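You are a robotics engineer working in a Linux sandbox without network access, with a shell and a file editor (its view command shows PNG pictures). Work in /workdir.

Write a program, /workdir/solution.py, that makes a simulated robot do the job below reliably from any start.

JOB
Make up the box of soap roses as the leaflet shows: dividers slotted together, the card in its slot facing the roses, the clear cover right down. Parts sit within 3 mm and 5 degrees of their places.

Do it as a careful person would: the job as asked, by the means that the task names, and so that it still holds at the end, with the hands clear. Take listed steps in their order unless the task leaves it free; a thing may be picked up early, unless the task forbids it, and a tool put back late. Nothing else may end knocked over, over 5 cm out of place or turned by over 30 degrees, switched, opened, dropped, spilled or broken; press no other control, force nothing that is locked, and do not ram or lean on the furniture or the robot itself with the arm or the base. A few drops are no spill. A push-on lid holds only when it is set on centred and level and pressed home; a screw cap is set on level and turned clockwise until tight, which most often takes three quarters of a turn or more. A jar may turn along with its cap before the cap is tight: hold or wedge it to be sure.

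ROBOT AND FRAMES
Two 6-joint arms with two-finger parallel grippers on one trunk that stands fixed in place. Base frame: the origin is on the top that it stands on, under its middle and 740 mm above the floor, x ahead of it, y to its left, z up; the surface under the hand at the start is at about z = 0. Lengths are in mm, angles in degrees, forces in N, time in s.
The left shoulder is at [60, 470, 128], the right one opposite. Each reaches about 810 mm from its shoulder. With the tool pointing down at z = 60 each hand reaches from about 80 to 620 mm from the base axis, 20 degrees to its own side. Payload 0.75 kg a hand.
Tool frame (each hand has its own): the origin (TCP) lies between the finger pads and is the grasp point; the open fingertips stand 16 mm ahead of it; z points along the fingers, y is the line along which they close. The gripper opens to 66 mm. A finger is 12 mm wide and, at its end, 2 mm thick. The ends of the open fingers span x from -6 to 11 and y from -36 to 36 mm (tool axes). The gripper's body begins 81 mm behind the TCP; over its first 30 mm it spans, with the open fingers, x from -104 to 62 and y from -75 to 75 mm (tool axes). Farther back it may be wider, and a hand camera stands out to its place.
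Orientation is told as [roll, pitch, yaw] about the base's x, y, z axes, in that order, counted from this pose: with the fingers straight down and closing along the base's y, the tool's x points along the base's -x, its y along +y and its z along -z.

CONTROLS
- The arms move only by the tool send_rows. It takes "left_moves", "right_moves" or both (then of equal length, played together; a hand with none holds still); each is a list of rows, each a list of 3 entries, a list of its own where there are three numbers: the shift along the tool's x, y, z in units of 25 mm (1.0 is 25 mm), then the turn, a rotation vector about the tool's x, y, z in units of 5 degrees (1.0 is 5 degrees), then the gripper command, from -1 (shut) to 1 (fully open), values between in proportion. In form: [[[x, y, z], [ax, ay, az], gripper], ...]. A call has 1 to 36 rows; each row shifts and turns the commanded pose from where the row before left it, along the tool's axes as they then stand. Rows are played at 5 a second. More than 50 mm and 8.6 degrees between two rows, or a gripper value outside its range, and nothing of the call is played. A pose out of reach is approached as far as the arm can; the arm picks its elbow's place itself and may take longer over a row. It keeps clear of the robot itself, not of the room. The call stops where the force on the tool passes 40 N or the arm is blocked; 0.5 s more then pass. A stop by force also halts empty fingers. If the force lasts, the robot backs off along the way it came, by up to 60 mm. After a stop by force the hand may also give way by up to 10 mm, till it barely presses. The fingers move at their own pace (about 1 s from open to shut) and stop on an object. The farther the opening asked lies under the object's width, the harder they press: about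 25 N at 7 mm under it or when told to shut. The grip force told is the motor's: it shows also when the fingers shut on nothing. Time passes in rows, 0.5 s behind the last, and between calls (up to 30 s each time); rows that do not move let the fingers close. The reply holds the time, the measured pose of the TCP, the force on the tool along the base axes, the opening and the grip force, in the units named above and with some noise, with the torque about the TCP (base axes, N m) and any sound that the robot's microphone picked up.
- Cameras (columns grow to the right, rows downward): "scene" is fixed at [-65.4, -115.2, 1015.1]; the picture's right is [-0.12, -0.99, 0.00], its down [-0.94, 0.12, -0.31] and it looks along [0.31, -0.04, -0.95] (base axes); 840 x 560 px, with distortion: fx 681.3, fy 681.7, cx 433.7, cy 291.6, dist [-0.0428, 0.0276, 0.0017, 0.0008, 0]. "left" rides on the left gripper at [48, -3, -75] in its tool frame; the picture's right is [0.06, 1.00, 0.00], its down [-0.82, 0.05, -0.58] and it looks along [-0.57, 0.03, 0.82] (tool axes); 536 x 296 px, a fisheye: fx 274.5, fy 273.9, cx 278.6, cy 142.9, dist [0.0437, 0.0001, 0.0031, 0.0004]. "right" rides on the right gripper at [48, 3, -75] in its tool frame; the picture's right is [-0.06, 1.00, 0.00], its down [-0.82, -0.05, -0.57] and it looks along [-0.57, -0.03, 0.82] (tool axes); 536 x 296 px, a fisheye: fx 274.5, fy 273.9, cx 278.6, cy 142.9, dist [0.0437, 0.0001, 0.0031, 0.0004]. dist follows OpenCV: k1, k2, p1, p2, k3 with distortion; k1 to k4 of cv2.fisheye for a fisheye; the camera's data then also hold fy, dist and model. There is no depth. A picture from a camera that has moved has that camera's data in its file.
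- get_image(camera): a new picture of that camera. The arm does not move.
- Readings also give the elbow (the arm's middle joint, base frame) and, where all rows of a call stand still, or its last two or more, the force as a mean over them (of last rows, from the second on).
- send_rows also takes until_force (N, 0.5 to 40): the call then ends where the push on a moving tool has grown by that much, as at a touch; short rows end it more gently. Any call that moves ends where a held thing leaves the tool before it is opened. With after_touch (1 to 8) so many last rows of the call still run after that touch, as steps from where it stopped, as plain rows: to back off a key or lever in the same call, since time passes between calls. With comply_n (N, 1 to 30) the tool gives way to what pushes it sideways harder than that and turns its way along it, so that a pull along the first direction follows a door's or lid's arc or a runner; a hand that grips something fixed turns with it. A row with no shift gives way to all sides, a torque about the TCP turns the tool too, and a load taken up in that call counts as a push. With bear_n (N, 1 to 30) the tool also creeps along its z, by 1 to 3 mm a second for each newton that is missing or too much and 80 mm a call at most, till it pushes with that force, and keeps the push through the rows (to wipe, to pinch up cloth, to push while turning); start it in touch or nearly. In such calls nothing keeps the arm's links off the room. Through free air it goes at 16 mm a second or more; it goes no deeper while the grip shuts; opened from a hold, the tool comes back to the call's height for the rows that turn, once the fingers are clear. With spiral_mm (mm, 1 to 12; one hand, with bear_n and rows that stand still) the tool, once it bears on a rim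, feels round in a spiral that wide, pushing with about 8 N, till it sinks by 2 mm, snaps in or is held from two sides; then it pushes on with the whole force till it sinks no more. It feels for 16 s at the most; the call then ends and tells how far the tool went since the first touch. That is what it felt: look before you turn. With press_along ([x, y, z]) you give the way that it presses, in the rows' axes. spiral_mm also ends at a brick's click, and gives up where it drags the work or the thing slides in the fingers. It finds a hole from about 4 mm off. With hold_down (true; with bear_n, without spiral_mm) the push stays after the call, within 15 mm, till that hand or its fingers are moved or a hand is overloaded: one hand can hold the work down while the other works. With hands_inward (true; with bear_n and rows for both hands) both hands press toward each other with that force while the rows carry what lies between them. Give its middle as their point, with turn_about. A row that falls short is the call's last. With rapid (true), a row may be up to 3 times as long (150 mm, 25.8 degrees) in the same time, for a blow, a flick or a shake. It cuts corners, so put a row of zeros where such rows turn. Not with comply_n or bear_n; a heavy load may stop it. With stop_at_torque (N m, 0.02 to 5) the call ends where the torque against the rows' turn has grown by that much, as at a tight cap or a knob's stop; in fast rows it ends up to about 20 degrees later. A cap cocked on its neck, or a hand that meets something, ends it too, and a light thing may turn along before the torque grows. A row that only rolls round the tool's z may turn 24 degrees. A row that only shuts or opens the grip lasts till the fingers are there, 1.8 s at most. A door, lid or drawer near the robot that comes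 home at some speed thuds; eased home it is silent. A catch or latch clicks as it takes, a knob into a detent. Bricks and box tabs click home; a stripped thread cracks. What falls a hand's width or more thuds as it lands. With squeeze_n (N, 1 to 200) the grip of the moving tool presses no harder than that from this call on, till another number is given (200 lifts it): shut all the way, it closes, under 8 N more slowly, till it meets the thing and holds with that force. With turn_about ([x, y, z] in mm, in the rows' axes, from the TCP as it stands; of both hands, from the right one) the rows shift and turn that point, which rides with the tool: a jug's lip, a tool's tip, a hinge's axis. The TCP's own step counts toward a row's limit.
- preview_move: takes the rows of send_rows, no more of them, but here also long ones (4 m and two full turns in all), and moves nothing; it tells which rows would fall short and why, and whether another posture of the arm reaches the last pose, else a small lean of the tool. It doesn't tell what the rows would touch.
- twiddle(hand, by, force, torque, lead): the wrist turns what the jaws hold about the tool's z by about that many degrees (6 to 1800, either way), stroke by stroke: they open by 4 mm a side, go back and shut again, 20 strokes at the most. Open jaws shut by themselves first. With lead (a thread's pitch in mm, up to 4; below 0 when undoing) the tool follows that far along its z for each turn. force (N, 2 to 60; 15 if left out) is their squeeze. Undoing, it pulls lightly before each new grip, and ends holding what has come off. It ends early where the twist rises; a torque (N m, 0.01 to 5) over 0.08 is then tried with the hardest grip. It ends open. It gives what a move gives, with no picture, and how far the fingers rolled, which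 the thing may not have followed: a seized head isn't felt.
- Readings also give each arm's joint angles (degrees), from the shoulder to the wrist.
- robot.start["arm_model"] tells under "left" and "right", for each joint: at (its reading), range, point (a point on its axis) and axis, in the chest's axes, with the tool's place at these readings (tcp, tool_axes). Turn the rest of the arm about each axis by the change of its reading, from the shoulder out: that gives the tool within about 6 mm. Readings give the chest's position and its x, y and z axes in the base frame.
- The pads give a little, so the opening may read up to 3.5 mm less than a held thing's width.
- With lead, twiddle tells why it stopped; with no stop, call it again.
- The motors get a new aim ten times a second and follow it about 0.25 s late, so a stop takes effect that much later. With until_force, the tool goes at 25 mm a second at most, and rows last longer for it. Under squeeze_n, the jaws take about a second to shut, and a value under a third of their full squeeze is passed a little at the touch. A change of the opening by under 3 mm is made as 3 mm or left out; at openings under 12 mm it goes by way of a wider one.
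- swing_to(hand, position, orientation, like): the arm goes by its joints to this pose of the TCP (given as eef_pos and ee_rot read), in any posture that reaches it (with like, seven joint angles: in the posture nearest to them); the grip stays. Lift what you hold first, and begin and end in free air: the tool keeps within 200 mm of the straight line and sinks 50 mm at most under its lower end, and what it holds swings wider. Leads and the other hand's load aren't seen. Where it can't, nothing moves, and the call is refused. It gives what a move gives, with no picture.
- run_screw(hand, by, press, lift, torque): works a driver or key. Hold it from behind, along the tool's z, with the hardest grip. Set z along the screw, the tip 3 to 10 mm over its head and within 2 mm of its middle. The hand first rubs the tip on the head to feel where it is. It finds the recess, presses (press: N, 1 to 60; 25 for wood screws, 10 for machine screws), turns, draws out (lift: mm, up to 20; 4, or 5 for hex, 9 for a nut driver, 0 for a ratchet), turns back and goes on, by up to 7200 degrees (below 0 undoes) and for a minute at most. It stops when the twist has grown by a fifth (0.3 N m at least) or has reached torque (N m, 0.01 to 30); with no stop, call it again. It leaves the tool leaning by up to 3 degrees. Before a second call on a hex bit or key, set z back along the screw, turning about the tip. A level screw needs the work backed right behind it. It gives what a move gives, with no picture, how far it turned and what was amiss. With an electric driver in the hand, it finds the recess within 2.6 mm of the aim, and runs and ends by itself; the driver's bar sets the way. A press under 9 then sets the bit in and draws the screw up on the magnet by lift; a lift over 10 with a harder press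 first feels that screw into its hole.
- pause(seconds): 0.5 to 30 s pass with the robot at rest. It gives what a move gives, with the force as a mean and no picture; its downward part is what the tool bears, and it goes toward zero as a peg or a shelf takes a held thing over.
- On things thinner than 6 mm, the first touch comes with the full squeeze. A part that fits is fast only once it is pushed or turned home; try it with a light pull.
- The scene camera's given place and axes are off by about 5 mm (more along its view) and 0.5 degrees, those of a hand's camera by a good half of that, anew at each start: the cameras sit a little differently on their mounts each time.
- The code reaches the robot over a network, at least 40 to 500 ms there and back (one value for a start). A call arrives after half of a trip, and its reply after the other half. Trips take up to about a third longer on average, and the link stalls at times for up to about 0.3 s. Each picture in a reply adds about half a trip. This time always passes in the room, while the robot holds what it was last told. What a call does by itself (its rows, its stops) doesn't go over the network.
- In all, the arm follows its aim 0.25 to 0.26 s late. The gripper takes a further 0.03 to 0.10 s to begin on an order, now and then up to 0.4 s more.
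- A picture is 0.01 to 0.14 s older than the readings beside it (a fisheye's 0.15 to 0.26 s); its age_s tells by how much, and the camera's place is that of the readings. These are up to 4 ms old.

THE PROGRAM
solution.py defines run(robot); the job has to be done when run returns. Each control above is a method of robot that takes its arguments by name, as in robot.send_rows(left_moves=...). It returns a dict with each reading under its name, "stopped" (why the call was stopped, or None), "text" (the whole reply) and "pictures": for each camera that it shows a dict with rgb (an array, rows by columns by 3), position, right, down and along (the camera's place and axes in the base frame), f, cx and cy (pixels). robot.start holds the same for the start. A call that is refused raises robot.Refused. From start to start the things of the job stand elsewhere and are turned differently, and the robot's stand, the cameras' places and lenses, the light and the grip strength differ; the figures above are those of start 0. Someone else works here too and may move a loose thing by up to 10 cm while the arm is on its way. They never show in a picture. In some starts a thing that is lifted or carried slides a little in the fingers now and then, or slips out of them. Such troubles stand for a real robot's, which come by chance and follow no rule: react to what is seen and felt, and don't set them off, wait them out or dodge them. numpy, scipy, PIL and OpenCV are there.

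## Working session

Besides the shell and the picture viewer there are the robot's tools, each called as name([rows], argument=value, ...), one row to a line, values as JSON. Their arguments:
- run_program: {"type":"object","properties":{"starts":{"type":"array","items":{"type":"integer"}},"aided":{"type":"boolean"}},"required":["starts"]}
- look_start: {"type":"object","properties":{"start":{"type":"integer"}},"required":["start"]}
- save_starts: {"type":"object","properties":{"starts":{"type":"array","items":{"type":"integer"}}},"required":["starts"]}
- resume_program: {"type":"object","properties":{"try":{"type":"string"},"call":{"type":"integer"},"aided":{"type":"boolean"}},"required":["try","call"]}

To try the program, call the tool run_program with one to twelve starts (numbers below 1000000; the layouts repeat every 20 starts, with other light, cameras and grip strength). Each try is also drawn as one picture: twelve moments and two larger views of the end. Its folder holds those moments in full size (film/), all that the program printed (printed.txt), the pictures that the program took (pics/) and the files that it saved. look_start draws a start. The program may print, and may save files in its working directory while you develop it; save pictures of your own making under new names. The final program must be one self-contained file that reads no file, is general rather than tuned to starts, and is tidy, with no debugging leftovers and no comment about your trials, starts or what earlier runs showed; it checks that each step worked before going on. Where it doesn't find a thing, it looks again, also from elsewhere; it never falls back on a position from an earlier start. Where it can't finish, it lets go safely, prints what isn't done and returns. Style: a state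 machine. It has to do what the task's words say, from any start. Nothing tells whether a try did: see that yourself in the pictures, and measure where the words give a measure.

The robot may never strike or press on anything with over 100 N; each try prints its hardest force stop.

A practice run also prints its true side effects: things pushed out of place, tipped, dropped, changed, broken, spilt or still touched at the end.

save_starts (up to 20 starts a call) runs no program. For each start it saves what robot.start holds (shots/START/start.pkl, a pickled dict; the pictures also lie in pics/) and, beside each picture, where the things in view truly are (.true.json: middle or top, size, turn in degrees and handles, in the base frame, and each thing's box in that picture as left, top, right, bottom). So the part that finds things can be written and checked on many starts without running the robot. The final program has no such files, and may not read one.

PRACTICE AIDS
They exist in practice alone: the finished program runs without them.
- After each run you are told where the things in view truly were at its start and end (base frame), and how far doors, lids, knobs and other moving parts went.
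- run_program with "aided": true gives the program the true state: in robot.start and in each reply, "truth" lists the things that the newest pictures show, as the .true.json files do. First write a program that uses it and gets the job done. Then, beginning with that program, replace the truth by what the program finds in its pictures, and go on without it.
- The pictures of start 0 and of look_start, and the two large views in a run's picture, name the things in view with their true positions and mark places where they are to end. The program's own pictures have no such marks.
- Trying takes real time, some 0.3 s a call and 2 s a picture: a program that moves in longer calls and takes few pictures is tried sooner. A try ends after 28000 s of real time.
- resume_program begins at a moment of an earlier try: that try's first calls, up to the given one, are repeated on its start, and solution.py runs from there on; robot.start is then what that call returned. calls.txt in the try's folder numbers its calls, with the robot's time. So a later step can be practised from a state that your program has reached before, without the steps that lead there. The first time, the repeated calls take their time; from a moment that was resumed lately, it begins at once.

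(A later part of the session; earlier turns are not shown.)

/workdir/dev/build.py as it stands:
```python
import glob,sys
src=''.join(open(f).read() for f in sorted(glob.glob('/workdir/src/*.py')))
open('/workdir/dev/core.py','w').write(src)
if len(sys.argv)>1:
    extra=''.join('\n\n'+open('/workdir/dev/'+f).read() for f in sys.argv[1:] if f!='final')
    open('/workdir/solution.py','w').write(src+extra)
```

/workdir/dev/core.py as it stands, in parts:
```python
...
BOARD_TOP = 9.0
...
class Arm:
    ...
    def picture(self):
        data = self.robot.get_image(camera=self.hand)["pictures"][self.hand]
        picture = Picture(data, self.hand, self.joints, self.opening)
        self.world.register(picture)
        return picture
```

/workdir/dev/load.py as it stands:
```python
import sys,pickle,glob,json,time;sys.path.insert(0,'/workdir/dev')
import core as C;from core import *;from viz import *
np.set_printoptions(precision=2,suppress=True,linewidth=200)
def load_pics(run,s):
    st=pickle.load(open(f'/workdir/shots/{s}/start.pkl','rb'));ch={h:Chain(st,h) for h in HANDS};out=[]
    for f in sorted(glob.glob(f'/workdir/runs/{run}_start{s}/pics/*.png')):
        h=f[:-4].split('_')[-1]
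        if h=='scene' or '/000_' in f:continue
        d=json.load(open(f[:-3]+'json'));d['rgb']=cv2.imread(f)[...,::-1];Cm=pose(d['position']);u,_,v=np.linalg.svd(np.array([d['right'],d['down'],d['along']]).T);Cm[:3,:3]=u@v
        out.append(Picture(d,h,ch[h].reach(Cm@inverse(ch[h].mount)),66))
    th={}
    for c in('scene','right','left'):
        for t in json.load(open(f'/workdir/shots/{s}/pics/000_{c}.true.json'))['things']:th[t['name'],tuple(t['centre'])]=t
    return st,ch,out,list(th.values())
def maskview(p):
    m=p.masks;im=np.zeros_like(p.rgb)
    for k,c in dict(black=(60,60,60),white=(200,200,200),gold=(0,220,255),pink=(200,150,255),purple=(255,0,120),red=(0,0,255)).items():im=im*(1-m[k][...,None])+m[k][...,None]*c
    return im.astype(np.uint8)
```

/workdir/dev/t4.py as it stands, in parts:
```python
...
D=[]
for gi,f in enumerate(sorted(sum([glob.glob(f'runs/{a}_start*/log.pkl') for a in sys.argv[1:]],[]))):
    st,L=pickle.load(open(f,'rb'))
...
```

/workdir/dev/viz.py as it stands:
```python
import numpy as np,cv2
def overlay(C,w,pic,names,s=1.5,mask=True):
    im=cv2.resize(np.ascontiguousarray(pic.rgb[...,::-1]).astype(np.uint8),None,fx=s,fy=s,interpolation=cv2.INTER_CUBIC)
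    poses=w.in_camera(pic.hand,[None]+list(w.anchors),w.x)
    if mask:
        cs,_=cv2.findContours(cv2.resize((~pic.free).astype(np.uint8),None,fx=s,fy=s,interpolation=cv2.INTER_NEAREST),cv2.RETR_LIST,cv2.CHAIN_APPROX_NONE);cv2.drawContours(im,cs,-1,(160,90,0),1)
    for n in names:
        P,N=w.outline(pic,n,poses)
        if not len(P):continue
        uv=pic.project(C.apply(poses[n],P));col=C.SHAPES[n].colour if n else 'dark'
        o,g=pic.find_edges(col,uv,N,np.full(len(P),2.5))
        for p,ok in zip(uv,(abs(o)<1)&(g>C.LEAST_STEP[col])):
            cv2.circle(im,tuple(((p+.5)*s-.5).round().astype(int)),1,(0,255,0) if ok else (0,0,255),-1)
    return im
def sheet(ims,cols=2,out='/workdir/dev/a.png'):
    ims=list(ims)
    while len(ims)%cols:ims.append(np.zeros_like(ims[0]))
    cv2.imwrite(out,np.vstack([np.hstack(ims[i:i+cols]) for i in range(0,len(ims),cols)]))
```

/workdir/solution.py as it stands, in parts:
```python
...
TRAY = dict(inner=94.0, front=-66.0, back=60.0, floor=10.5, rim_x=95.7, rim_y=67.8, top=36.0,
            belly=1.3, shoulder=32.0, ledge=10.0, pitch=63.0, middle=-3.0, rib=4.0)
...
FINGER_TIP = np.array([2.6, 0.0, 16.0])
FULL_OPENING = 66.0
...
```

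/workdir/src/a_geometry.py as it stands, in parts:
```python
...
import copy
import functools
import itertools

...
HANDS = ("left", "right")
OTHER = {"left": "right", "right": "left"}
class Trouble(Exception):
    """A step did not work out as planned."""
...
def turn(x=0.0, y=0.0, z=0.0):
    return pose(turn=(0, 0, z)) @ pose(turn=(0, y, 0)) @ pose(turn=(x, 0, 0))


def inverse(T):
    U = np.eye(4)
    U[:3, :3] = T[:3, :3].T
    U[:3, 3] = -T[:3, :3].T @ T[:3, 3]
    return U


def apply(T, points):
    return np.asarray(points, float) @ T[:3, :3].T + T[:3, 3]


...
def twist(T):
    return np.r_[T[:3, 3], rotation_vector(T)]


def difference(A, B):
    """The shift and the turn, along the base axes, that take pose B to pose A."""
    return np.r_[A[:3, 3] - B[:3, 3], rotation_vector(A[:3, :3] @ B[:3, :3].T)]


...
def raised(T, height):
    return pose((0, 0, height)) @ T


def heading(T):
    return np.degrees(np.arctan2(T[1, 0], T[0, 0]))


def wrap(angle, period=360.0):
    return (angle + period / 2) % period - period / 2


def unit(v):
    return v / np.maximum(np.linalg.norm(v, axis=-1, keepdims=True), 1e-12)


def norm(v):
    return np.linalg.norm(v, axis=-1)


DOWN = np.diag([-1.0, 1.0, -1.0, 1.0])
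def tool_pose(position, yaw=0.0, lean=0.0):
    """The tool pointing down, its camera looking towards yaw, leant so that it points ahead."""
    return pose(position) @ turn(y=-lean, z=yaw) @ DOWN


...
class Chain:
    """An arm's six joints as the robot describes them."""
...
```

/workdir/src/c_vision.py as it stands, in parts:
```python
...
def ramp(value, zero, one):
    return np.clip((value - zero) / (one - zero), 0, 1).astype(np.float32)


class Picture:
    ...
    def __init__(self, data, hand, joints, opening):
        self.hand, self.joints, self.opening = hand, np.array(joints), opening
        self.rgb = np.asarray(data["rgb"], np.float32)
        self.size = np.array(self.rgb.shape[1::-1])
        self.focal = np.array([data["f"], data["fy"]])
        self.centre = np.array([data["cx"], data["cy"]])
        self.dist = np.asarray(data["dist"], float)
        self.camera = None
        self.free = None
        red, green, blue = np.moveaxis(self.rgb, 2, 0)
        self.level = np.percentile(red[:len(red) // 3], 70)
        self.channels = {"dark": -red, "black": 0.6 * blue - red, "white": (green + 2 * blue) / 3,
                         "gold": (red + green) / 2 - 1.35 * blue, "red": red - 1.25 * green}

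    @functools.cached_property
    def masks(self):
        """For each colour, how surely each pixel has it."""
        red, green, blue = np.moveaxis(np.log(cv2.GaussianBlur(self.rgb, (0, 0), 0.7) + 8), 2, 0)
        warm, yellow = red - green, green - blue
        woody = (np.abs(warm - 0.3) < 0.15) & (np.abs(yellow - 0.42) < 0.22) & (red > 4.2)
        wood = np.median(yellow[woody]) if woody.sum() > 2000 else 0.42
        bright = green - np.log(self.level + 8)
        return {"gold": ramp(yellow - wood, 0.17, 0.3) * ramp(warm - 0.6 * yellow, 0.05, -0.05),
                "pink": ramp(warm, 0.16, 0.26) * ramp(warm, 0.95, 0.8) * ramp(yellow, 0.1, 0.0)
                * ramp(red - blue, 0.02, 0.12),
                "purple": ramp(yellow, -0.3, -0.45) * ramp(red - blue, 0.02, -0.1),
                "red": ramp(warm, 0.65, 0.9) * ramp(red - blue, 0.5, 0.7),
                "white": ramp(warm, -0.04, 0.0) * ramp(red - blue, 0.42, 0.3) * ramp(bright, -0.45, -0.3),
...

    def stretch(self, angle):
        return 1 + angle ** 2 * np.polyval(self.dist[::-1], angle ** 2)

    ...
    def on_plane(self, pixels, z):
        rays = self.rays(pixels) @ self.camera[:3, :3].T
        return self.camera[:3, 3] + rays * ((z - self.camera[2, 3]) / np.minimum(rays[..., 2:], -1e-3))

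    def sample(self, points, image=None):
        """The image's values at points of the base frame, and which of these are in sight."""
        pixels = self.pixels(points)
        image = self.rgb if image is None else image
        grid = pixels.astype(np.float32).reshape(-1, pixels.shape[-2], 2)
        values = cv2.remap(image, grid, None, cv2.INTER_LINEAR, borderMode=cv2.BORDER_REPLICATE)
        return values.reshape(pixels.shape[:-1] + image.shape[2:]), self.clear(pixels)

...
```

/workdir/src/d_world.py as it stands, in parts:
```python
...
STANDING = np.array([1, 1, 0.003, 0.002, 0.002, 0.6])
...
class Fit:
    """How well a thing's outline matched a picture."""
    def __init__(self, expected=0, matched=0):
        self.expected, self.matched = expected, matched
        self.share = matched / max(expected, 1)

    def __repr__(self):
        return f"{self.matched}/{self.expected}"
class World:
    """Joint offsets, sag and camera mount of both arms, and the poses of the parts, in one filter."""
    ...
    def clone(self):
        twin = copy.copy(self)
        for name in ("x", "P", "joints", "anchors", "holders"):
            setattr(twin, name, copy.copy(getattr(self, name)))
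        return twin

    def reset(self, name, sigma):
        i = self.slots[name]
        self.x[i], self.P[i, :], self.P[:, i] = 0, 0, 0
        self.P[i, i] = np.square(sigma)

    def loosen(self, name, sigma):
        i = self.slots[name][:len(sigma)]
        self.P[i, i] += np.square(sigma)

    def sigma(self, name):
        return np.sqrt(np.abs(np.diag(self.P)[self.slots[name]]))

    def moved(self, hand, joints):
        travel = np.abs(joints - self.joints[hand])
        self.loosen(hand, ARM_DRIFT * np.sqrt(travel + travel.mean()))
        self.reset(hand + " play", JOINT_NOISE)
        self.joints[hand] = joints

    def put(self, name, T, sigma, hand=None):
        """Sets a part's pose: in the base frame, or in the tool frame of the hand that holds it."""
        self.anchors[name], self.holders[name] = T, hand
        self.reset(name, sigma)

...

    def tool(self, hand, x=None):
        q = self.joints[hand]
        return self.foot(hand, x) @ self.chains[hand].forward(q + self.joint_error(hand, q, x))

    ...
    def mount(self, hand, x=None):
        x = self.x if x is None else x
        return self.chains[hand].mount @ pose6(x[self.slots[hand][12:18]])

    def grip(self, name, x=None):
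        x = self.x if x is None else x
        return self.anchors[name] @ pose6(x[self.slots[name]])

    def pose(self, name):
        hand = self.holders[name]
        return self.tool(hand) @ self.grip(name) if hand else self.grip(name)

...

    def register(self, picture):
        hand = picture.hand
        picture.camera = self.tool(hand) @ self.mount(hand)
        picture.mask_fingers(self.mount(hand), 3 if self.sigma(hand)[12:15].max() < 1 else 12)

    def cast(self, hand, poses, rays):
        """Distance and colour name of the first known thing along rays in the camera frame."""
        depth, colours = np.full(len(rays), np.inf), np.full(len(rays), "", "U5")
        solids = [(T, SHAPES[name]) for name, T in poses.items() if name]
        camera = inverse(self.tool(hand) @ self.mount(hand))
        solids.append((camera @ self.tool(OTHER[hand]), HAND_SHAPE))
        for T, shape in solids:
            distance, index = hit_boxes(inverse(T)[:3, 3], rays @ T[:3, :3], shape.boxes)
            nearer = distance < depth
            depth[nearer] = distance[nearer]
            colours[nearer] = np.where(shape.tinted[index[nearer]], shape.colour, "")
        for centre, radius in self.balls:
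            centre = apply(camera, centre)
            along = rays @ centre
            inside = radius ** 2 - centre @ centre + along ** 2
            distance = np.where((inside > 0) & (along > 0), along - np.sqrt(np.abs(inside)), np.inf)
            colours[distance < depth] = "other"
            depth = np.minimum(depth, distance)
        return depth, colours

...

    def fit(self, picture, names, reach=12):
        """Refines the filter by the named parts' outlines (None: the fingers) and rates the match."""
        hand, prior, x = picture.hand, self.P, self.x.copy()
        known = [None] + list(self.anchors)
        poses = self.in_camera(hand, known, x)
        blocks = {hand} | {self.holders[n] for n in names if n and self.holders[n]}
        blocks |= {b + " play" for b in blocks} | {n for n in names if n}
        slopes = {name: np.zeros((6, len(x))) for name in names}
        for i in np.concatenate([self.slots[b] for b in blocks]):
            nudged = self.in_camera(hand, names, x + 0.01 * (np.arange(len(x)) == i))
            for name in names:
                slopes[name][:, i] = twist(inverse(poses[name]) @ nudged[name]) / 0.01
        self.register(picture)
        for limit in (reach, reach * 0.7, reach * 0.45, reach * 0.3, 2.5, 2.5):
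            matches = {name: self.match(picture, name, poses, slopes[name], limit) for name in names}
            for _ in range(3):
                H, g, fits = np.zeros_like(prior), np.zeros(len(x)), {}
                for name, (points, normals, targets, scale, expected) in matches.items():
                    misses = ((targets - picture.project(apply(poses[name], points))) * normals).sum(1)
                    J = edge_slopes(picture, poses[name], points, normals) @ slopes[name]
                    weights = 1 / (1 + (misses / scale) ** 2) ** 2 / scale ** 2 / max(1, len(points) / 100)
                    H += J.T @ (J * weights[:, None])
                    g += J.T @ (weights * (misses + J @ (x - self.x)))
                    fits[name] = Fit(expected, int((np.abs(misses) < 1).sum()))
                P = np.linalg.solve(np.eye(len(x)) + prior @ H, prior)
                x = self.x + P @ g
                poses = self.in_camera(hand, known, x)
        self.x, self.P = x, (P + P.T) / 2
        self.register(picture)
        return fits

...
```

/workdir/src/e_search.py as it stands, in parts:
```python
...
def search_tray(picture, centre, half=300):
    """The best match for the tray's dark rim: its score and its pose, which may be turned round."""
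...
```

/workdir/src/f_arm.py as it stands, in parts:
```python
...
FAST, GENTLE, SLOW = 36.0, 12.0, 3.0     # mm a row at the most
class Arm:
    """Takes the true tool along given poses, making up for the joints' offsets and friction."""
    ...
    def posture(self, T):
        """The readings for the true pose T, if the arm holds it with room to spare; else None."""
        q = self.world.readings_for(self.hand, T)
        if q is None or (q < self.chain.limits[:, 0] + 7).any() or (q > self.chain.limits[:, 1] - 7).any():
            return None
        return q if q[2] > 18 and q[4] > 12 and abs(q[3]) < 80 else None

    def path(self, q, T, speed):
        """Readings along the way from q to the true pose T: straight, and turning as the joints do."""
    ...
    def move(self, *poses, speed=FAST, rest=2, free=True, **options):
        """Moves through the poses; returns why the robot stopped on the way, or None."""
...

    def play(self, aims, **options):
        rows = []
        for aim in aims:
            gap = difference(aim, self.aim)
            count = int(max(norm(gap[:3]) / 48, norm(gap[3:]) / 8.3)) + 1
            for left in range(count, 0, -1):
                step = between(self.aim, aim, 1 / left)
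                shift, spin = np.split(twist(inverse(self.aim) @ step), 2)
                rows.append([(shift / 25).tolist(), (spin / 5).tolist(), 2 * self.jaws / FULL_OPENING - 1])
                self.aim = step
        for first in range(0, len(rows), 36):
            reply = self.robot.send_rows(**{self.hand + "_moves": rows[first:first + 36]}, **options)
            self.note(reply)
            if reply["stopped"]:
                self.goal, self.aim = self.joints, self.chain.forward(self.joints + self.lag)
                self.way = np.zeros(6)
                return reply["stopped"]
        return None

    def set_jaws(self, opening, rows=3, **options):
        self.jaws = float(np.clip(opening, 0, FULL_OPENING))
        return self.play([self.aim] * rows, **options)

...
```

View /workdir/dev/a.png

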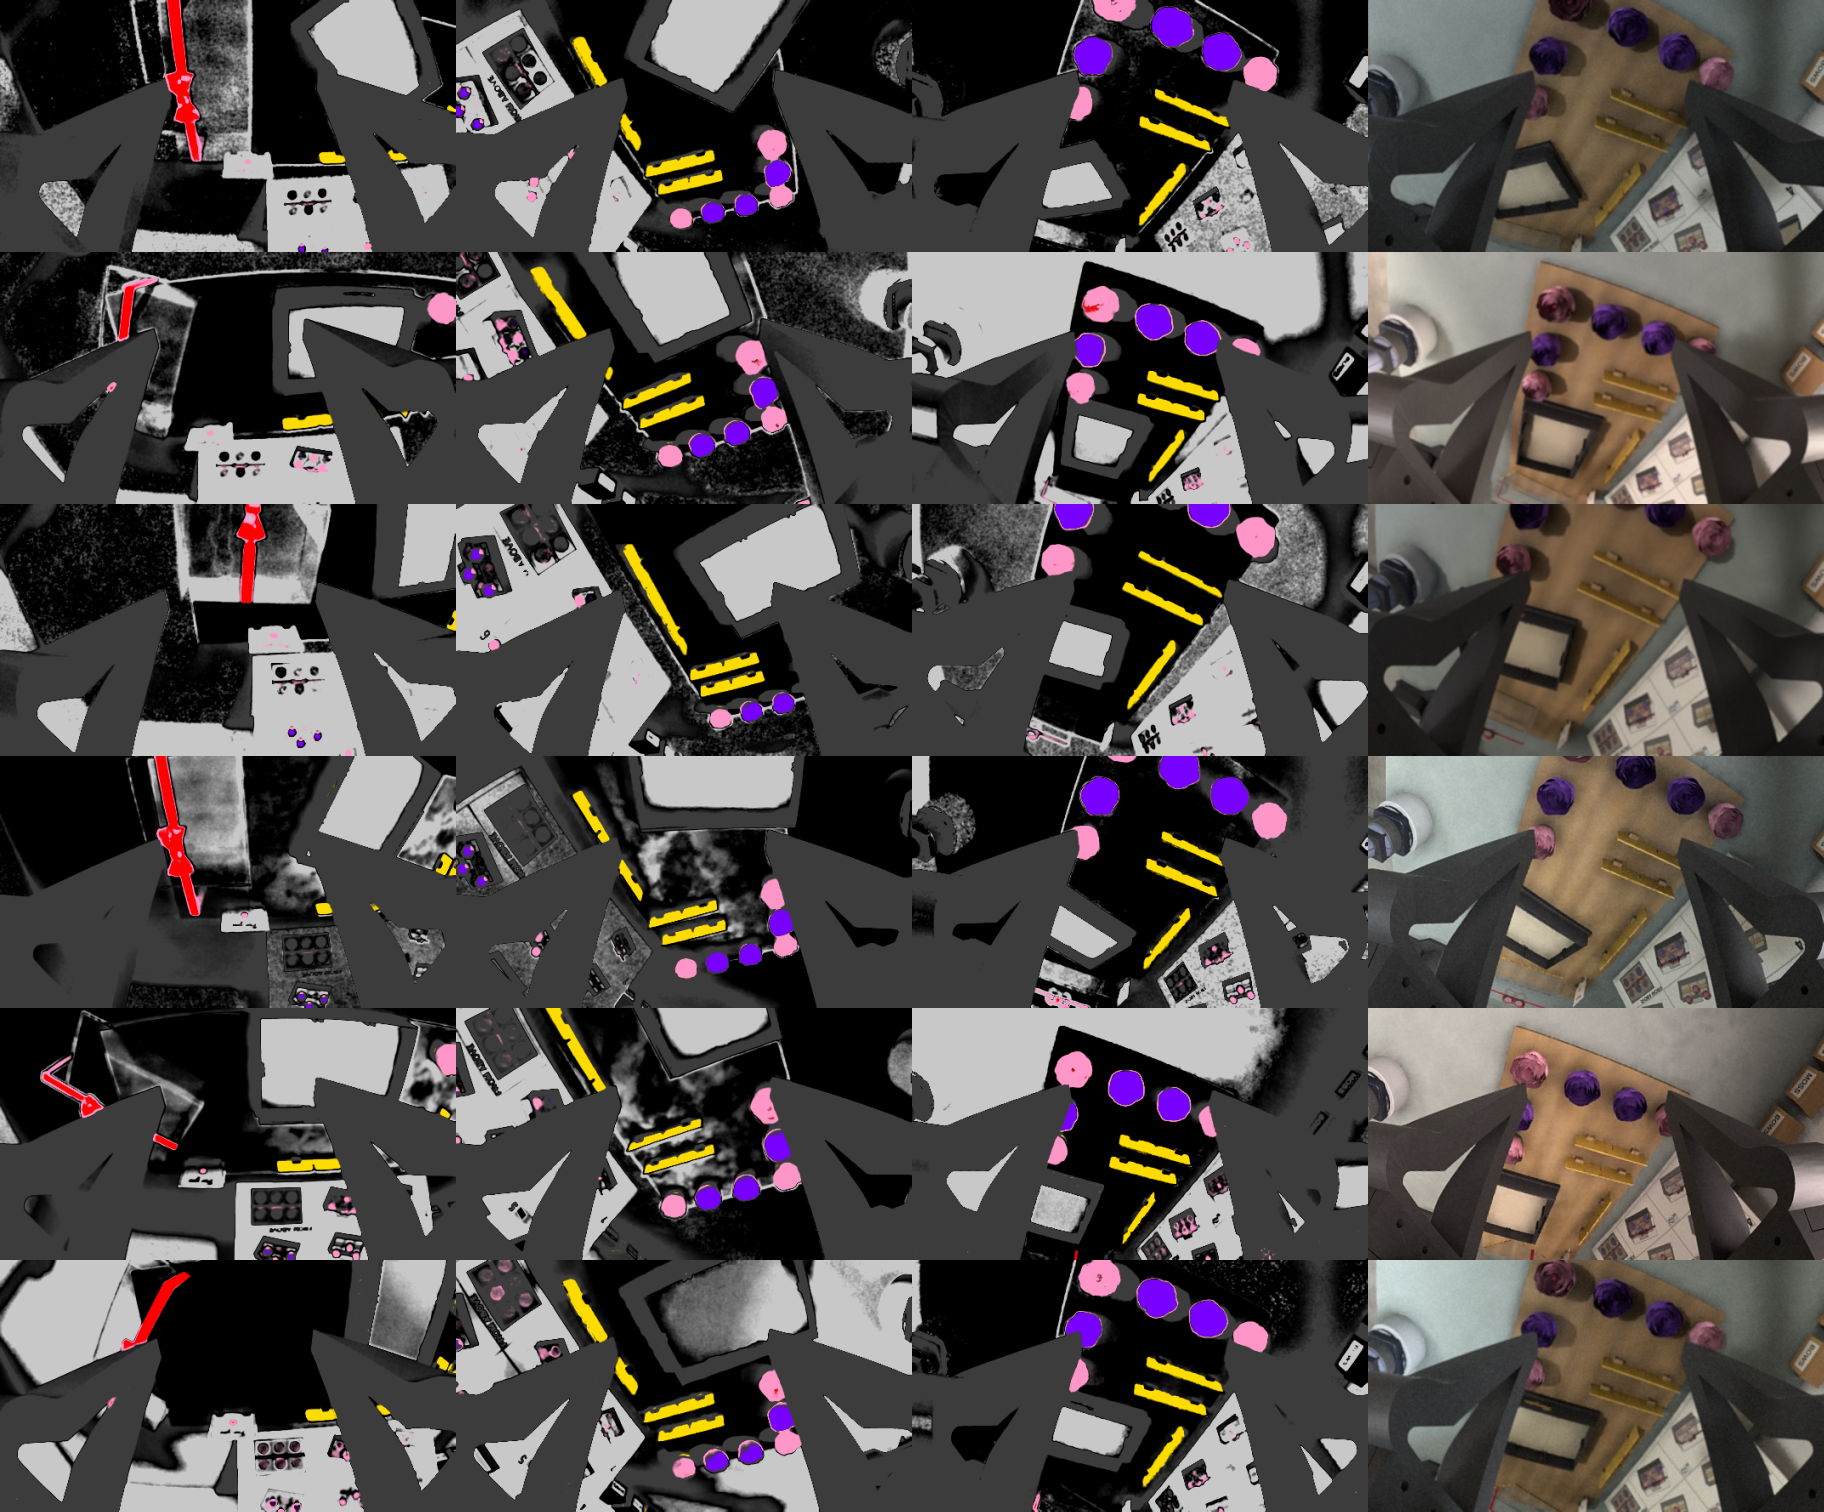

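```bash
cd /workdir; python - <<'EOF'
s=open('src/d_world.py').read()
s=s.replace('''        hand, prior, x = picture.hand, self.P, self.x.copy()
''','''        hand, now = picture.hand, self.joints[picture.hand]
        self.moved(hand, picture.joints)
        prior, x = self.P, self.x.copy()
''').replace('''        self.register(picture)
        return fits
''','''        self.register(picture)
        self.moved(hand, now)
        return fits

    def choose(self, pictures, name, candidates, sigma):
        """Adopts the candidate pose whose outline suits the pictures best; returns its fits."""
        trials = []
        for T in candidates:
            twin = self.clone()
            twin.put(name, T, sigma)
            fits = [twin.fit(picture, [name], 16)[name] for picture in pictures]
            trials.append((Fit(sum(f.expected for f in fits), sum(f.matched for f in fits)), twin))
        trials.sort(key=lambda trial: -trial[0].merit)
        self.__dict__.update(trials[0][1].__dict__)
        return [fit for fit, _ in trials]
''').replace('''        self.share = matched / max(expected, 1)
''','''        self.share = matched / max(expected, 1)
        self.merit = matched / (expected + 20)
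''').replace('''        travel = np.abs(joints - self.joints[hand])
''','''        travel = np.abs(joints - self.joints[hand])
        if not travel.any():
            return
''').replace('''    def tool(self, hand, x=None):
        q = self.joints[hand]
''','''    def tool(self, hand, x=None, q=None):
        q = self.joints[hand] if q is None else q
''').replace('''picture.camera = self.tool(hand) @ self.mount(hand)''','''picture.camera = self.tool(hand, q=picture.joints) @ self.mount(hand)''')
open('src/d_world.py','w').write(s)
s=open('src/e_search.py').read()
s+='''

def lattice(*axes):
    return np.stack(np.meshgrid(*axes, indexing="ij"), -1).reshape(-1, len(axes)).astype(float)


def circle(radius, z, count=12):
    angles = np.arange(count) * 2 * np.pi / count
    return np.c_[radius * np.cos(angles), radius * np.sin(angles), np.full(count, z)]


class Pattern:
    """Groups of points of a standing thing that have a colour (weight above 0) or lack it."""

    def __init__(self, colour, seed, period, groups):
        self.colour, self.seed, self.period, self.groups = colour, np.array(seed, float), period, groups

    def rate(self, pictures, places):
        """For places (x, y, yaw), the evidence from -1 to 1; what is out of sight counts as 0."""
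        cos, sin = np.cos(np.radians(places[:, 2:])), np.sin(np.radians(places[:, 2:]))
        total = 0
        for colour, weight, (x, y, z) in ((c, w, p.T) for c, w, p in self.groups):
            points = np.stack(np.broadcast_arrays(places[:, :1] + cos * x - sin * y,
                                                  places[:, 1:2] + sin * x + cos * y, BOARD_TOP + z), -1)
            samples = [picture.sample(points, picture.masks[colour]) for picture in pictures]
            votes = sum((2 * values - 1) * seen for values, seen in samples)
            total = total + weight * (votes / np.maximum(1, sum(seen for _, seen in samples))).mean(1)
        return total / sum(abs(weight) for _, weight, _ in self.groups)

    def search(self, pictures, allowed, count=1, apart=35):
        """The best places, as (rating, pose), among those whose middle is allowed."""
        seeds = np.vstack([p.on_plane(np.argwhere((p.masks[self.colour] > 0.6) & p.free)[:, ::-1],
                                      BOARD_TOP + self.seed[2]) for p in pictures])
        seeds = np.unique(np.rint(seeds[:, :2] / 5), axis=0) * 5
        seeds = seeds[allowed(seeds)]
        yaws = np.arange(0, self.period, 6.0)
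        seeds = seeds[::len(seeds) * len(yaws) // 30000 + 1]
        places = np.c_[np.repeat(seeds, len(yaws), 0), np.tile(yaws, len(seeds))]
        ratings, found = self.rate(pictures, places) if len(places) else [], []
        while len(places) and len(found) < count + 2:
            best = places[ratings.argmax()]
            for step in (2.0, 0.7):
                near = best + lattice(*[np.arange(-3, 4) * step] * 2, np.arange(-2, 3) * step)
                close = self.rate(pictures, near)
                best = near[close > close.max() - 0.01].mean(0)
            found.append((close.max(), pose((*best[:2], BOARD_TOP), (0, 0, best[2]))))
            far = norm(places[:, :2] - best[:2]) > apart
            places, ratings = places[far], ratings[far]
        return sorted(found, key=lambda hit: -hit[0])[:count]


def divider_pattern(length):
    along, end = np.linspace(-1, 1, 10) * (length / 2 - 5), length / 2
    return Pattern("gold", (0, 0, 17), 180, [
        ("gold", 3, lattice(along, [0], [13, 23])),
        ("gold", 1, lattice([5 - end, end - 5], [0], [7, 15, 23])),
        ("gold", -1, lattice(along[::2], [0], [-9, 38])),
        ("gold", -1.5, lattice([-end - 6, end + 6, -end - 16, end + 16], [0], [15]))])


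def rose_pattern(colour):
    return Pattern(colour, (0, 0, 26), 1, [(colour, 2, np.r_[circle(17, 26), circle(8, 34, 6)]),
                                           (colour, -1, circle(33, 26))])


PATTERNS = {
    "long divider": divider_pattern(187),
    "short divider": divider_pattern(125),
    "pink": rose_pattern("pink"),
    "purple": rose_pattern("purple"),
}
'''
open('src/e_search.py','w').write(s)
EOF
python dev/build.py; cat > dev/t5.py <<'EOF'
from load import *
def calibrated(s,say=print):
    st,ch,P,th=load_pics('007',s);w=World(ch);w.joints['left']=w.joints['left']+[-40,0,0,0,0,0]
    for i in(0,1):w.moved('right',P[i].joints);f=w.fit(P[i],[None],20)
    w.moved('right',P[0].joints);w.register(P[0]);sc,T=search_tray(P[0],(300,-150))
    f=w.choose([P[0],P[5],P[4]],'tray',[T,T@turn(z=180)],STANDING*40);say(s,round(sc,2),f,end=' ')
    for i in(3,1):say(w.fit(P[i],[None,'tray'],16)['tray'],end=' ')
    w.moved('right',P[2].joints)
    for i in(6,7):w.fit(P[i],[None],20)
    w.register(P[8]);sc,T=search_tray(P[8],(300,-150));U=w.pose('tray');say('| left',round(sc,2),(T-U)[:2,3],wrap(heading(T)-heading(U),180).round(1),end=' ')
    for i in(8,7,9):say(w.fit(P[i],[None,'tray'],40 if i==8 else 16)['tray'],end=' ')
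    t=[t for t in th if t['name']=='gift tray'][0];say(twist(w.pose('tray'))[[0,1]]-t['centre'][:2],wrap(heading(w.pose('tray'))-t['yaw']).round(1))
    for p in P:w.register(p)
    return w,P,th
if __name__=='__main__':
  for s in (1,4,8,10,13,16):
    w,P,th=calibrated(s);t0=time.time()
    for k,nm,c in(('long divider','long divider',1),('short divider','short divider',2),('pink','pink soap rose',3),('purple','purple soap rose',3)):
        out=[]
        for r,T in PATTERNS[k].search([P[i] for i in(0,4,6,7)],lambda p:(p[:,0]<560)&(p[:,0]>100)&(abs(p[:,1])<600),c+1):
            t=min([t for t in th if t['name']==nm],key=lambda t:norm(T[:2,3]-t['centre'][:2]));out.append(f"{r:.2f}{np.rint(T[:2,3]-t['centre'][:2]).astype(int)}"+(f"{wrap(heading(T)-t['yaw'],180):.0f}" if c<3 else ''))
        print('   ',k,*out)
    print('   ',round(time.time()-t0,1),'s')
EOF
export OMP_NUM_THREADS=1 OPENBLAS_NUM_THREADS=1; python dev/t5.py
```

```text
1 1.09 [713/812, 349/785] 201/205 152/156 | left 1.02 [1.23 2.22] -2.0 233/248 174/174 154/157 [-0.15  2.  ] 0.4
    long divider 1.00[-1  2]-1 0.60[ 0 65]-6
    short divider 0.98[-3  2]1 0.89[-1  2]-0 0.81[  37 -116]84
    pink 1.00[-2  4] 0.98[2 1] 0.94[1 4] 0.25[ -44 -467]
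    purple 0.99[0 2] 0.99[-1  2] 0.97[ 0 -1] 0.03[ -9 -26]
    0.8 s
4 1.12 [607/775, 320/783] 261/344 150/200 | left 1.31 [24.69 15.09] 3.6 265/314 359/420 143/189 [-5.87 -0.79] -0.3
    long divider 0.99[-7 -2]-1 0.57[-10  61]-6
    short divider 0.99[-6 -1]0 0.98[-7 -1]1 0.77[  44 -119]89
    pink 0.96[-3  0] 0.96[-3 -4] 0.95[-7  1] 0.14[-10 427]
    purple 1.00[-3  0] 0.99[-6  2] 0.99[-5 -1] -0.07[ 9 22]
    0.8 s
8 0.74 [294/580, 238/571] 131/181 117/122 | left 0.95 [-11.2   12.38] 6.4 82/285 120/161 82/195 [ 15.19 -10.46] -4.0
    long divider 0.59[ 15 -20]-3 0.34[24 48]-5
    short divider 0.49[  55 -204]87 0.49[ 25 -12]-3 0.45[  62 -133]85
    pink 1.00[16  3] 0.99[17 -8] 0.68[ 34 -11] 0.32[56  3]
    purple 0.96[17 -1] 0.77[29 -4] 0.70[ 29 -10] 0.23[38 15]
    1.0 s
10 1.22 [711/760, 527/761] 188/207 155/164 | left 1.15 [-0.47 15.1 ] -2.2 249/252 177/178 126/130 [ 4.27 -0.92] 0.6
    long divider 0.97[3 0]-0 0.56[ 3 61]-4
    short divider 0.92[ 3 -1]0 0.77[  48 -120]90 0.77[  48 -182]-90
    pink 1.00[4 1] 0.97[5 0] 0.96[7 0] 0.35[  96 -554]
    purple 0.99[ 3 -1] 0.97[ 3 -2] 0.97[6 1] 0.08[  0 -27]
    0.8 s
13 1.23 [737/809, 519/807] 259/302 226/249 | left 0.88 [-18.3    9.72] -1.4 204/204 288/288 226/229 [-2.03 -2.27] -0.5
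    long divider 0.94[-4 -3]0 0.55[ -3 -47]4
    short divider 0.97[-2 -4]0 0.91[-3 -5]-0 0.79[  43 -125]86
    pink 1.00[-1 -2] 1.00[-1 -1] 0.97[ 4 -2] 0.46[  68 -542]
    purple 1.00[0 0] 1.00[ 0 -1] 1.00[-1  0]
    0.7 s
16 0.94 [601/673, 302/651] 180/208 109/114 | left 1.15 [-18.09   7.12] 5.0 259/304 193/230 145/168 [7.31 0.75] 0.4
    long divider 0.99[8 2]-1 0.56[-10 149]-90
    short divider 1.00[6 0]1 0.96[6 0]-0 0.77[  55 -116]90
    pink 1.00[10  1] 0.97[7 0] 0.94[9 0] 0.20[-10 -19]
    purple 1.00[6 1] 0.98[5 3] 0.98[5 2]
    0.8 s
```

```bash
cd /workdir; python - <<'EOF'
s=open('src/d_world.py').read()
a=s.index('    def pose(self, name):');b=s.index('    def register(self')
s=s[:a]+'''    def frame(self, holder, x=None):
        """The pose of what a part rides with: a hand, the tray, or the table (None)."""
        return np.eye(4) if not holder else self.tool(holder, x) if holder in HANDS else self.grip(holder, x)

    def pose(self, name):
        return self.frame(self.holders[name]) @ self.grip(name)

    def in_camera(self, hand, names, x):
        """The poses of the named parts (None: the hand's own tool) in that hand's camera frame."""
        frames = {h: self.frame(h, x) for h in {hand} | {self.holders[name] for name in names if name}}
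        camera = inverse(frames[hand] @ self.mount(hand, x))
        return {name: camera @ frames[self.holders[name]] @ self.grip(name, x) if name
                else camera @ frames[hand] for name in names}

'''+s[b:]
s=s.replace('''    def put(self, name, T, sigma, hand=None):
        """Sets a part's pose: in the base frame, or in the tool frame of the hand that holds it."""
        self.anchors[name], self.holders[name] = T, hand''','''    def put(self, name, T, sigma, holder=None):
        """Sets a part's pose in the frame of what it rides with."""
        self.anchors[name], self.holders[name] = T, holder''')
s=s.replace('''blocks |= {b + " play" for b in blocks} |''','''blocks |= {b + " play" for b in blocks if b in HANDS} |''')
s=s.replace('''    def fit(self, picture, names, reach=12):''','''    def fit(self, picture, names, reach=12, guess=None):''')
s=s.replace('''        known = [None] + list(self.anchors)
''','''        if guess is not None:
            x[self.slots[names[0]]] = twist(inverse(self.anchors[names[0]]) @ guess)
        known = [None] + list(self.anchors)
''')
s=s.replace('''        for centre, radius in self.balls:
            centre = apply(camera, centre)
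''','''        for holder, centre, radius in self.balls:
            centre = apply(camera @ self.frame(holder), centre)
''')
s=s.replace('''        self.__dict__.update(trials[0][1].__dict__)
''','''        self.adopt(trials[0][1])
''').replace('''    def reset(self, name, sigma):''','''    def adopt(self, twin):
        vars(self).update(vars(twin))

    def reset(self, name, sigma):''')
open('src/d_world.py','w').write(s)
s=open('src/c_vision.py').read()
a=s.index('        red, green, blue = np.moveaxis(self.rgb, 2, 0)');b=s.index('    def stretch')
s=s[:a]+'''        red, green, blue = np.moveaxis(self.rgb, 2, 0)
        self.level = np.percentile(red[:len(red) // 3], 70)
        logs = np.log(cv2.GaussianBlur(self.rgb, (0, 0), 0.7) + 8)
        warm, yellow = logs[..., 0] - logs[..., 1], logs[..., 1] - logs[..., 2]
        bright = logs[..., 0] - np.log(self.level + 8)
        woody = (np.abs(warm - 0.3) < 0.15) & (np.abs(yellow - 0.42) < 0.22) & (bright > -0.7)
        wood = np.median(yellow[woody]) if woody.sum() > 2000 else 0.42
        self.channels = {"dark": -red, "black": 0.6 * blue - red, "white": (green + 2 * blue) / 3,
                         "gold": green - np.exp(wood) * blue, "red": red - 1.25 * green}
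        self.masks = {
            "gold": ramp(yellow - wood, 0.17, 0.3) * ramp(warm - 0.6 * yellow, 0.05, -0.05),
            "pink": ramp(warm, 0.16, 0.26) * ramp(warm, 1.1, 0.95) * ramp(yellow, 0.1, 0.0)
            * ramp(warm + yellow, 0.02, 0.12),
            "purple": ramp(yellow, -0.3, -0.45) * ramp(warm + yellow, 0.02, -0.1),
            "red": ramp(warm, 0.65, 0.9) * ramp(warm + yellow, 0.5, 0.7),
            "white": ramp(warm + yellow, 0.45, 0.33) * ramp(bright, -0.75, -0.55)}

'''+s[b:]
open('src/c_vision.py','w').write(s)
s=open('src/a_geometry.py').read()
s=s.replace("import functools\n","")
open('src/a_geometry.py','w').write(s)
s=open('src/f_arm.py').read()
s=s.replace("q[2] > 18 and","q[2] > 24 and")
s=s.replace('''    def play(self, aims''','''    def miss(self, T, point=FINGER_TIP):
        """How far a point of the tool is from where the pose T would have it, and the turn."""
        return np.r_[apply(self.tool, point) - apply(T, point), difference(self.tool, T)[3:]]

    def settle(self, T, point=FINGER_TIP, within=0.7, tries=5):
        """Comes down on T again and again, till the friction lets a point of the tool stand right."""
        for _ in range(tries):
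            miss = self.miss(T, point)
            if norm(miss[:2]) < within and abs(miss[2]) < 1.5 and norm(miss[3:]) < 0.6:
                break
            self.move(raised(T, 5), T, speed=SLOW)
        say("settle", _, self.miss(T, point))  #D

    def play(self, aims''')
open('src/f_arm.py','w').write(s)
EOF
cat > src/g_bench.py <<'EOF'


# ---------------------------------------------------------------- both arms at the bench

PARKED = {"left": tool_pose((210, 340, 250), -20), "right": tool_pose((240, -430, 260), 20)}
SURVEY = [("right", tool_pose((230, -160, 240), 0, -15)), ("left", tool_pose((230, 150, 240), 0, -15)),
          ("right", tool_pose((230, -380, 240), 0, -15)), ("right", tool_pose((300, -130, 230), 70)),
          ("left", tool_pose((300, 200, 230), -70)), ("right", tool_pose((300, -330, 240), 110, -15)),
          ("left", tool_pose((240, 20, 230), -20, -5)), ("right", tool_pose((330, -330, 240), -70, -15))]
SIGHT = 28.0        # the angle from the tool's axis at which the camera sees most between the fingers
SAFE_HEIGHT = 135.0


class Bench:
    """Looking and moving about, with one arm at work and the other parked."""

    def __init__(self, robot):
        self.world = World({hand: Chain(robot.start, hand) for hand in HANDS})
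        self.arms = {hand: Arm(robot, self.world, hand) for hand in HANDS}
        self.parked, self.calibrated = set(), set()

    def arm(self, hand):
        other = OTHER[hand]
        if other not in self.parked:
            self.travel(self.arms[other], PARKED[other])
            self.parked.add(other)
        self.parked.discard(hand)
        return self.arms[hand]

    def travel(self, arm, T, height=SAFE_HEIGHT, speed=FAST):
        """Up, across and down."""
        here, way = arm.tool, [T]
        if norm(T[:2, 3] - here[:2, 3]) > 25 or norm(difference(T, here)[3:]) > 12:
            way = [self.lifted(arm, here, height), self.lifted(arm, T, height), T]
        if arm.move(*(U for U in way if U is not None), speed=speed):
            raise Trouble(f"the {arm.hand} arm was stopped on its way")

    @staticmethod
    def lifted(arm, T, height):
        """T brought up to the height, drawn towards the shoulder if it is out of reach there."""
        if T[2, 3] > height - 3:
            return None
        inward = unit(arm.chain.shoulder[:2] - T[:2, 3])
        poses = (pose((*inward * back, height - T[2, 3])) @ T for back in range(0, 61, 10))
        return next((U for U in poses if arm.posture(U) is not None), None)

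    def strain(self, arm, T):
        """How awkward a pose is for the arm; infinite if it cannot hold it."""
        q = arm.posture(T)
        if q is None:
            return np.inf
        return (max(0, 55 - q[2]) / 12) ** 2 + (max(0, 35 - q[4]) / 12) ** 2 + (max(0, abs(q[5]) - 150) / 15) ** 2

    def view_pose(self, arm, point, distance, slant, yaws):
        """The handiest pose from which the camera sees the point at that slant from the vertical."""
        sight = arm.chain.mount[:3, 3] + distance * apply(turn(y=-SIGHT), (0, 0, 1))
        options = []
        for yaw, extra in itertools.product(yaws, (0, 10, 20, 30)):
            T = tool_pose(point, yaw, slant + extra - SIGHT) @ pose(-sight)
            housing = apply(T, (-104, 0, -81))
            if max(housing[0], T[0, 3]) < 470 and min(norm(housing[:2]), norm(T[:2, 3])) > 150:
                swing = abs(wrap(heading(T) - heading(arm.tool)))
                options.append((self.strain(arm, T) + extra / 8 + swing / 120, T))
        cost, T = min(options, key=lambda option: option[0], default=(np.inf, None))
        if cost == np.inf:
            raise Trouble(f"the {arm.hand} camera cannot get a view of {np.rint(point)}")
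        return T

    def shoot(self, hand, T):
        arm = self.arm(hand)
        arm.jaws = FULL_OPENING
        self.travel(arm, T)
        picture = arm.picture()
        if self.world.sigma(hand)[12:15].max() > 0.08:
            self.world.fit(picture, [None], 20)
        return picture

    def view(self, hand, point, distance, slant=0, yaws=range(0, 360, 30)):
        return self.shoot(hand, self.view_pose(self.arms[hand], point, distance, slant, yaws))

    def confirm(self, picture, *names, reach=12, guess=None, share=0.55):
        """Fits the parts to a picture, and keeps the result only if all of them are where it says."""
        twin = self.world.clone()
        fits = twin.fit(picture, list(names), reach, guess)
        good = all(fit.share >= share or fit.expected < 25 for fit in fits.values())
        good = good and fits[names[0]].matched >= 14
        if good:
            self.world.adopt(twin)
        self.world.register(picture)
        say("confirm", good, fits, show=(twin, picture, names))  #D
        return good

    # -- the tray

    def tray_middle(self):
        return apply(self.world.pose("tray"), (0, 0, TRAY["floor"]))

    def find_tray(self):
        """Searches the bench for the tray and tells its front from its back."""
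        for hand, T in SURVEY:
            rating, guess = search_tray(self.shoot(hand, T), (300, -130))
            say("tray search", rating, twist(guess))  #D
            if rating < 0.6:
                continue
            first = self.view(hand, guess[:3, 3], 320, 8)
            rating, guess = search_tray(first, guess[:2, 3], 180)
            yaw = heading(self.arms[hand].tool @ DOWN)
            second = self.view(hand, guess[:3, 3], 270, 12, yaw + np.r_[-110, -80, -50, 50, 80, 110])
            twin = self.world.clone()
            best, turned = twin.choose([first, second], "tray", [guess, guess @ turn(z=180)], STANDING * 40)
            say("tray", best, turned, twist(twin.pose("tray")), show=(twin, second, ["tray"]))  #D
            if best.share > 0.6 and best.merit > turned.merit + 0.06:
                self.world.adopt(twin)
                self.calibrated.add(hand)
                return
        raise Trouble("the tray was not found")

    def calibrate(self, hand):
        """Has the arm's errors measured against the tray before the arm is first relied on."""
        for slant in (10, 25, 35):
            if hand in self.calibrated:
                return
            picture = self.view(hand, self.tray_middle(), 320, slant)
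            _, guess = search_tray(picture, self.tray_middle(), 180)
            if abs(wrap(heading(guess) - heading(self.world.pose("tray")))) > 90:
                guess = guess @ turn(z=180)
            if self.confirm(picture, "tray", reach=16, guess=guess):
                yaw = heading(self.arms[hand].tool @ DOWN)
                if self.confirm(self.view(hand, self.tray_middle(), 270, 20, (yaw - 40, yaw + 40)), "tray"):
                    self.calibrated.add(hand)
        if hand not in self.calibrated:
            raise Trouble(f"the {hand} camera does not see the tray")
EOF
cat > dev/rec.py <<'EOF'
import pickle,traceback,os
np.set_printoptions(precision=2,suppress=True,linewidth=200)
REC=None
def say(*a,show=None):
    if REC is None:return
    if show and REC.replay:REC.robot.show(len(REC.log),*show)
    print(f'[{len(REC.log)}]',*[round(float(v),2) if isinstance(v,(float,np.floating)) else v for v in a],file=REC.out,flush=True)
def truth(*names):
    T=REC.last.get('truth') or []
    return [(t['name'][:9],t['centre'],t['yaw'],t['tilt']) for t in T if any(n in t['name'] for n in names)]
def in_tray(*names):
    T=REC.last.get('truth') or [];tr=[t for t in T if t['name']=='gift tray']
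    if not tr:return None
    U=inverse(pose((*tr[0]['centre'][:2],9),(0,0,tr[0]['yaw'])))
    return [(t['name'][:9],apply(U,t['centre']).round(1).tolist(),float(wrap(t['yaw']-tr[0]['yaw'])),t['tilt']) for t in T if any(n in t['name'] for n in names) and norm(apply(U,t['centre'])[:2])<130]
class Recorder:
    def __init__(s,robot):
        global REC
        REC=s;s.robot=robot;s.start=robot.start;s.Refused=robot.Refused;s.log=[];s.last=robot.start
        s.replay=type(robot).__name__=='Replay';s.out=None if s.replay else open('debug.txt','w')
    def __getattr__(s,name):
        def call(**kw):
            r=getattr(s.robot,name)(**kw);s.log.append((name,kw,r));s.last=r
            if r.get('stopped'):say('   STOP',r['stopped'])
            for line in r.get('text','').split('\n'):
                if 'sound' in line or 'hear' in line:say('   ',line[:200])
            return r
        return call
    def save(s):
        def slim(r):
            r=dict(r);r['pictures']={c:{k:v for k,v in p.items() if k!='rgb'} for c,p in (r.get('pictures') or {}).items()};return r
        if not s.replay:pickle.dump((slim(s.start),[(n,k,slim(r)) for n,k,r in s.log]),open('log.pkl','wb'))
def run(robot):
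    robot=Recorder(robot)
    try: main(robot)
    except Exception:
        if robot.replay:raise
        say(traceback.format_exc());print(traceback.format_exc()[-300:])
    finally: robot.save()
EOF
cat > dev/replay.py <<'EOF'
"""python dev/replay.py RUNDIR [own] [calls...]: replays a run offline; draws the overlays of the listed calls."""
import sys,pickle,glob,importlib.util,cv2,numpy as np
sys.path.insert(0,'/workdir/dev')
from viz import *
class End(BaseException):pass
def load(d):
    st,L=pickle.load(open(d+'/log.pkl','rb'));files=[f for f in sorted(glob.glob(d+'/pics/*.png')) if '/000_' not in f];i=0
    for n,k,r in L:
        for c,p in r['pictures'].items():p['file']=files[i];i+=1
    return st,L
def module(path):
    sp=importlib.util.spec_from_file_location('sol',path);C=importlib.util.module_from_spec(sp);sp.loader.exec_module(C);return C
class Replay:
    Refused=ValueError
    def __init__(s,d,C,want=(),scale=1.5,crop=None):s.start,s.L=load(d);s.i=0;s.C=C;s.want=want;s.ims=[];s.scale=scale
    def __getattr__(s,name):
        def call(**kw):
            if s.i>=len(s.L) or (s.want and s.i>=max(s.want)):raise End
            n,k,r=s.L[s.i];s.i+=1
            if n!=name:print('diverged at',s.i);raise End
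            for p in r['pictures'].values():p['rgb']=cv2.imread(p['file'])[...,::-1]
            return r
        return call
    def show(s,i,w,pic,names):
        if i in s.want:
            im=overlay(s.C,w,pic,names,s.scale);cv2.putText(im,str(i),(5,20),0,.7,(0,255,255),2);s.ims.append(im)
if __name__=='__main__':
    d='/workdir/runs/'+sys.argv[1];a=sys.argv[2:];C=module('/workdir/solution.py' if 'new' in a else d+'/solution.py')
    R=Replay(d,C,[int(v) for v in a if v.isdigit()],3 if 'big' in a else 1.7 if len(a)<7 else 1.2)
    try:C.run(R)
    except End:pass
    if R.ims:sheet(R.ims,1 if 'big' in a else 2 if len(a)<7 else 3)
EOF
cat > dev/pics.py <<'EOF'
"""python dev/pics.py RUNDIR cols scale calls...: plain pictures of the listed calls (a-b for ranges)."""
import sys;sys.path.insert(0,'/workdir/dev')
from replay import *
st,L=load('/workdir/runs/'+sys.argv[1]);s=float(sys.argv[3]);ims=[]
for a in sys.argv[4:]:
    lo,hi=map(int,a.split('-')) if '-' in a else (int(a),)*2
    for i in range(lo,min(hi,len(L))+1):
        for c,p in L[i-1][2]['pictures'].items():
            im=cv2.resize(cv2.imread(p['file']),(int(536*s),int(296*s)),interpolation=cv2.INTER_CUBIC);cv2.putText(im,f'{i}{c[0]}',(5,20),0,.7,(0,255,255),2);ims.append(im)
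sheet(ims,int(sys.argv[2]))
EOF
cat > dev/x_long.py <<'EOF'
def main(robot):
    b=Bench(robot);w=b.world;b.find_tray();say(truth('tray'))
    pics=[b.shoot(*SURVEY[0]),b.shoot(*SURVEY[3])]
    for p in pics:b.confirm(p,'tray')
    name='long divider'
    r,T=PATTERNS[name].search(pics,lambda p:(p[:,0]<560)&(p[:,0]>100))[0];say(r,twist(T),truth('long'))
    w.put(name,T,np.r_[5,5,.2,2,.1,3])
    a=b.arm('right')
    for yaws in ((-20,0),(50,60)):
        b.confirm(b.view('right',apply(w.pose(name),(0,0,14)),220,35,yaws),name,'tray');say(twist(w.pose(name)),w.sigma(name))
    b.calibrate('left')
    a=b.arm('right')
    G=min((tool_pose((0,0,13),y)@pose(-FINGER_TIP) for y in(0,180)),key=lambda G:b.strain(a,w.pose(name)@G)+abs(wrap(heading(w.pose(name)@G@DOWN)-90))/90)
    def upright(T):return pose(T[:3,3],(0,0,heading(T)))
    a.jaws=30
    b.travel(a,raised(upright(w.pose(name))@G,35));b.confirm(a.picture(),name,'tray');say(twist(w.pose(name)),w.sigma(name))
    T=upright(w.pose(name))@G
    a.move(raised(T,20),speed=GENTLE);a.settle(raised(T,20));a.move(T,speed=SLOW);say('at grip',a.miss(T));a.picture()
    a.set_jaws(0,4);say('shut',a.opening,robot.last['right_grip_force'],a.miss(T));a.picture()
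    H=inverse(a.tool)@w.pose(name);say('in hand',twist(inverse(inverse(G))@H))
    d=twist(G@H);H=inverse(G)@pose((d[0],0,d[2]),(0,d[4],0));w.put(name,H,np.r_[.5,.3,.5,1,.3,.3],'right')
    a.move(raised(T,25),speed=SLOW,free=False);a.picture();say(truth('long'),apply(w.pose(name),(0,0,14)))
    def held(P):return w.pose('tray')@P@inverse(w.grip(name))
    seat=min((pose((0,-3,10.5),(0,0,y)) for y in(0,180)),key=lambda P:b.strain(a,held(P))+abs(wrap(heading(held(P))-heading(a.tool)))/90)
    b.travel(a,held(raised(seat,45)));b.confirm(a.picture(),'tray',name);say(in_tray('long'),twist(inverse(w.pose('tray'))@w.pose(name)@pose((0,0,14))))
    l=b.arms['left'];V=b.view_pose(l,b.tray_middle()+(0,0,30),300,50,(-60,-45,-30));b.travel(l,V);b.parked=set()
    def look():
        b.confirm(l.picture(),'tray',name);say('truth',in_tray('long'),'est',twist(inverse(w.pose('tray'))@w.pose(name)@pose((0,0,14))),'grip',w.x[w.slots[name]],'tray',twist(w.pose('tray'))[[0,1,5]])
    look()
    def corner(x,z,tilt):return held(seat@pose((94+x,0,z-10.5))@turn(y=tilt)@pose((-93.5,0,0)))
    T=corner(-2.3,41,4);a.move(T,speed=GENTLE);a.settle(T,apply(w.grip(name),(93.5,0,0)));look();a.picture()
    for x,z,t in((-2.3,27,4),(1.2,27,4),(2,22,1.5),(1,10.5,0),(1,8,0)):
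        T=corner(x,z,t);a.move(T,speed=SLOW,free=False);say((x,z,t),a.miss(T),robot.last['right_force']);w.loosen('tray',STANDING*1.5);w.loosen(name,np.r_[.3,0,.3,1,1,.1]);look()
    a.set_jaws(16,3);look();a.move(raised(a.tool,40),speed=GENTLE);b.travel(l,PARKED['left']);b.parked={'left'}
    w.put(name,seat,np.r_[.5,.5,2,2,1,.3],'tray');w.loosen('tray',STANDING*2)
    b.confirm(b.view('right',b.tray_middle(),240,20),'tray',name);say(in_tray('long'),w.x[w.slots[name]])
    for h in HANDS:say(w.x[w.slots[h]])
EOF
python dev/build.py rec.py x_long.py; python -c "import solution"
```

```text
(no output)
```

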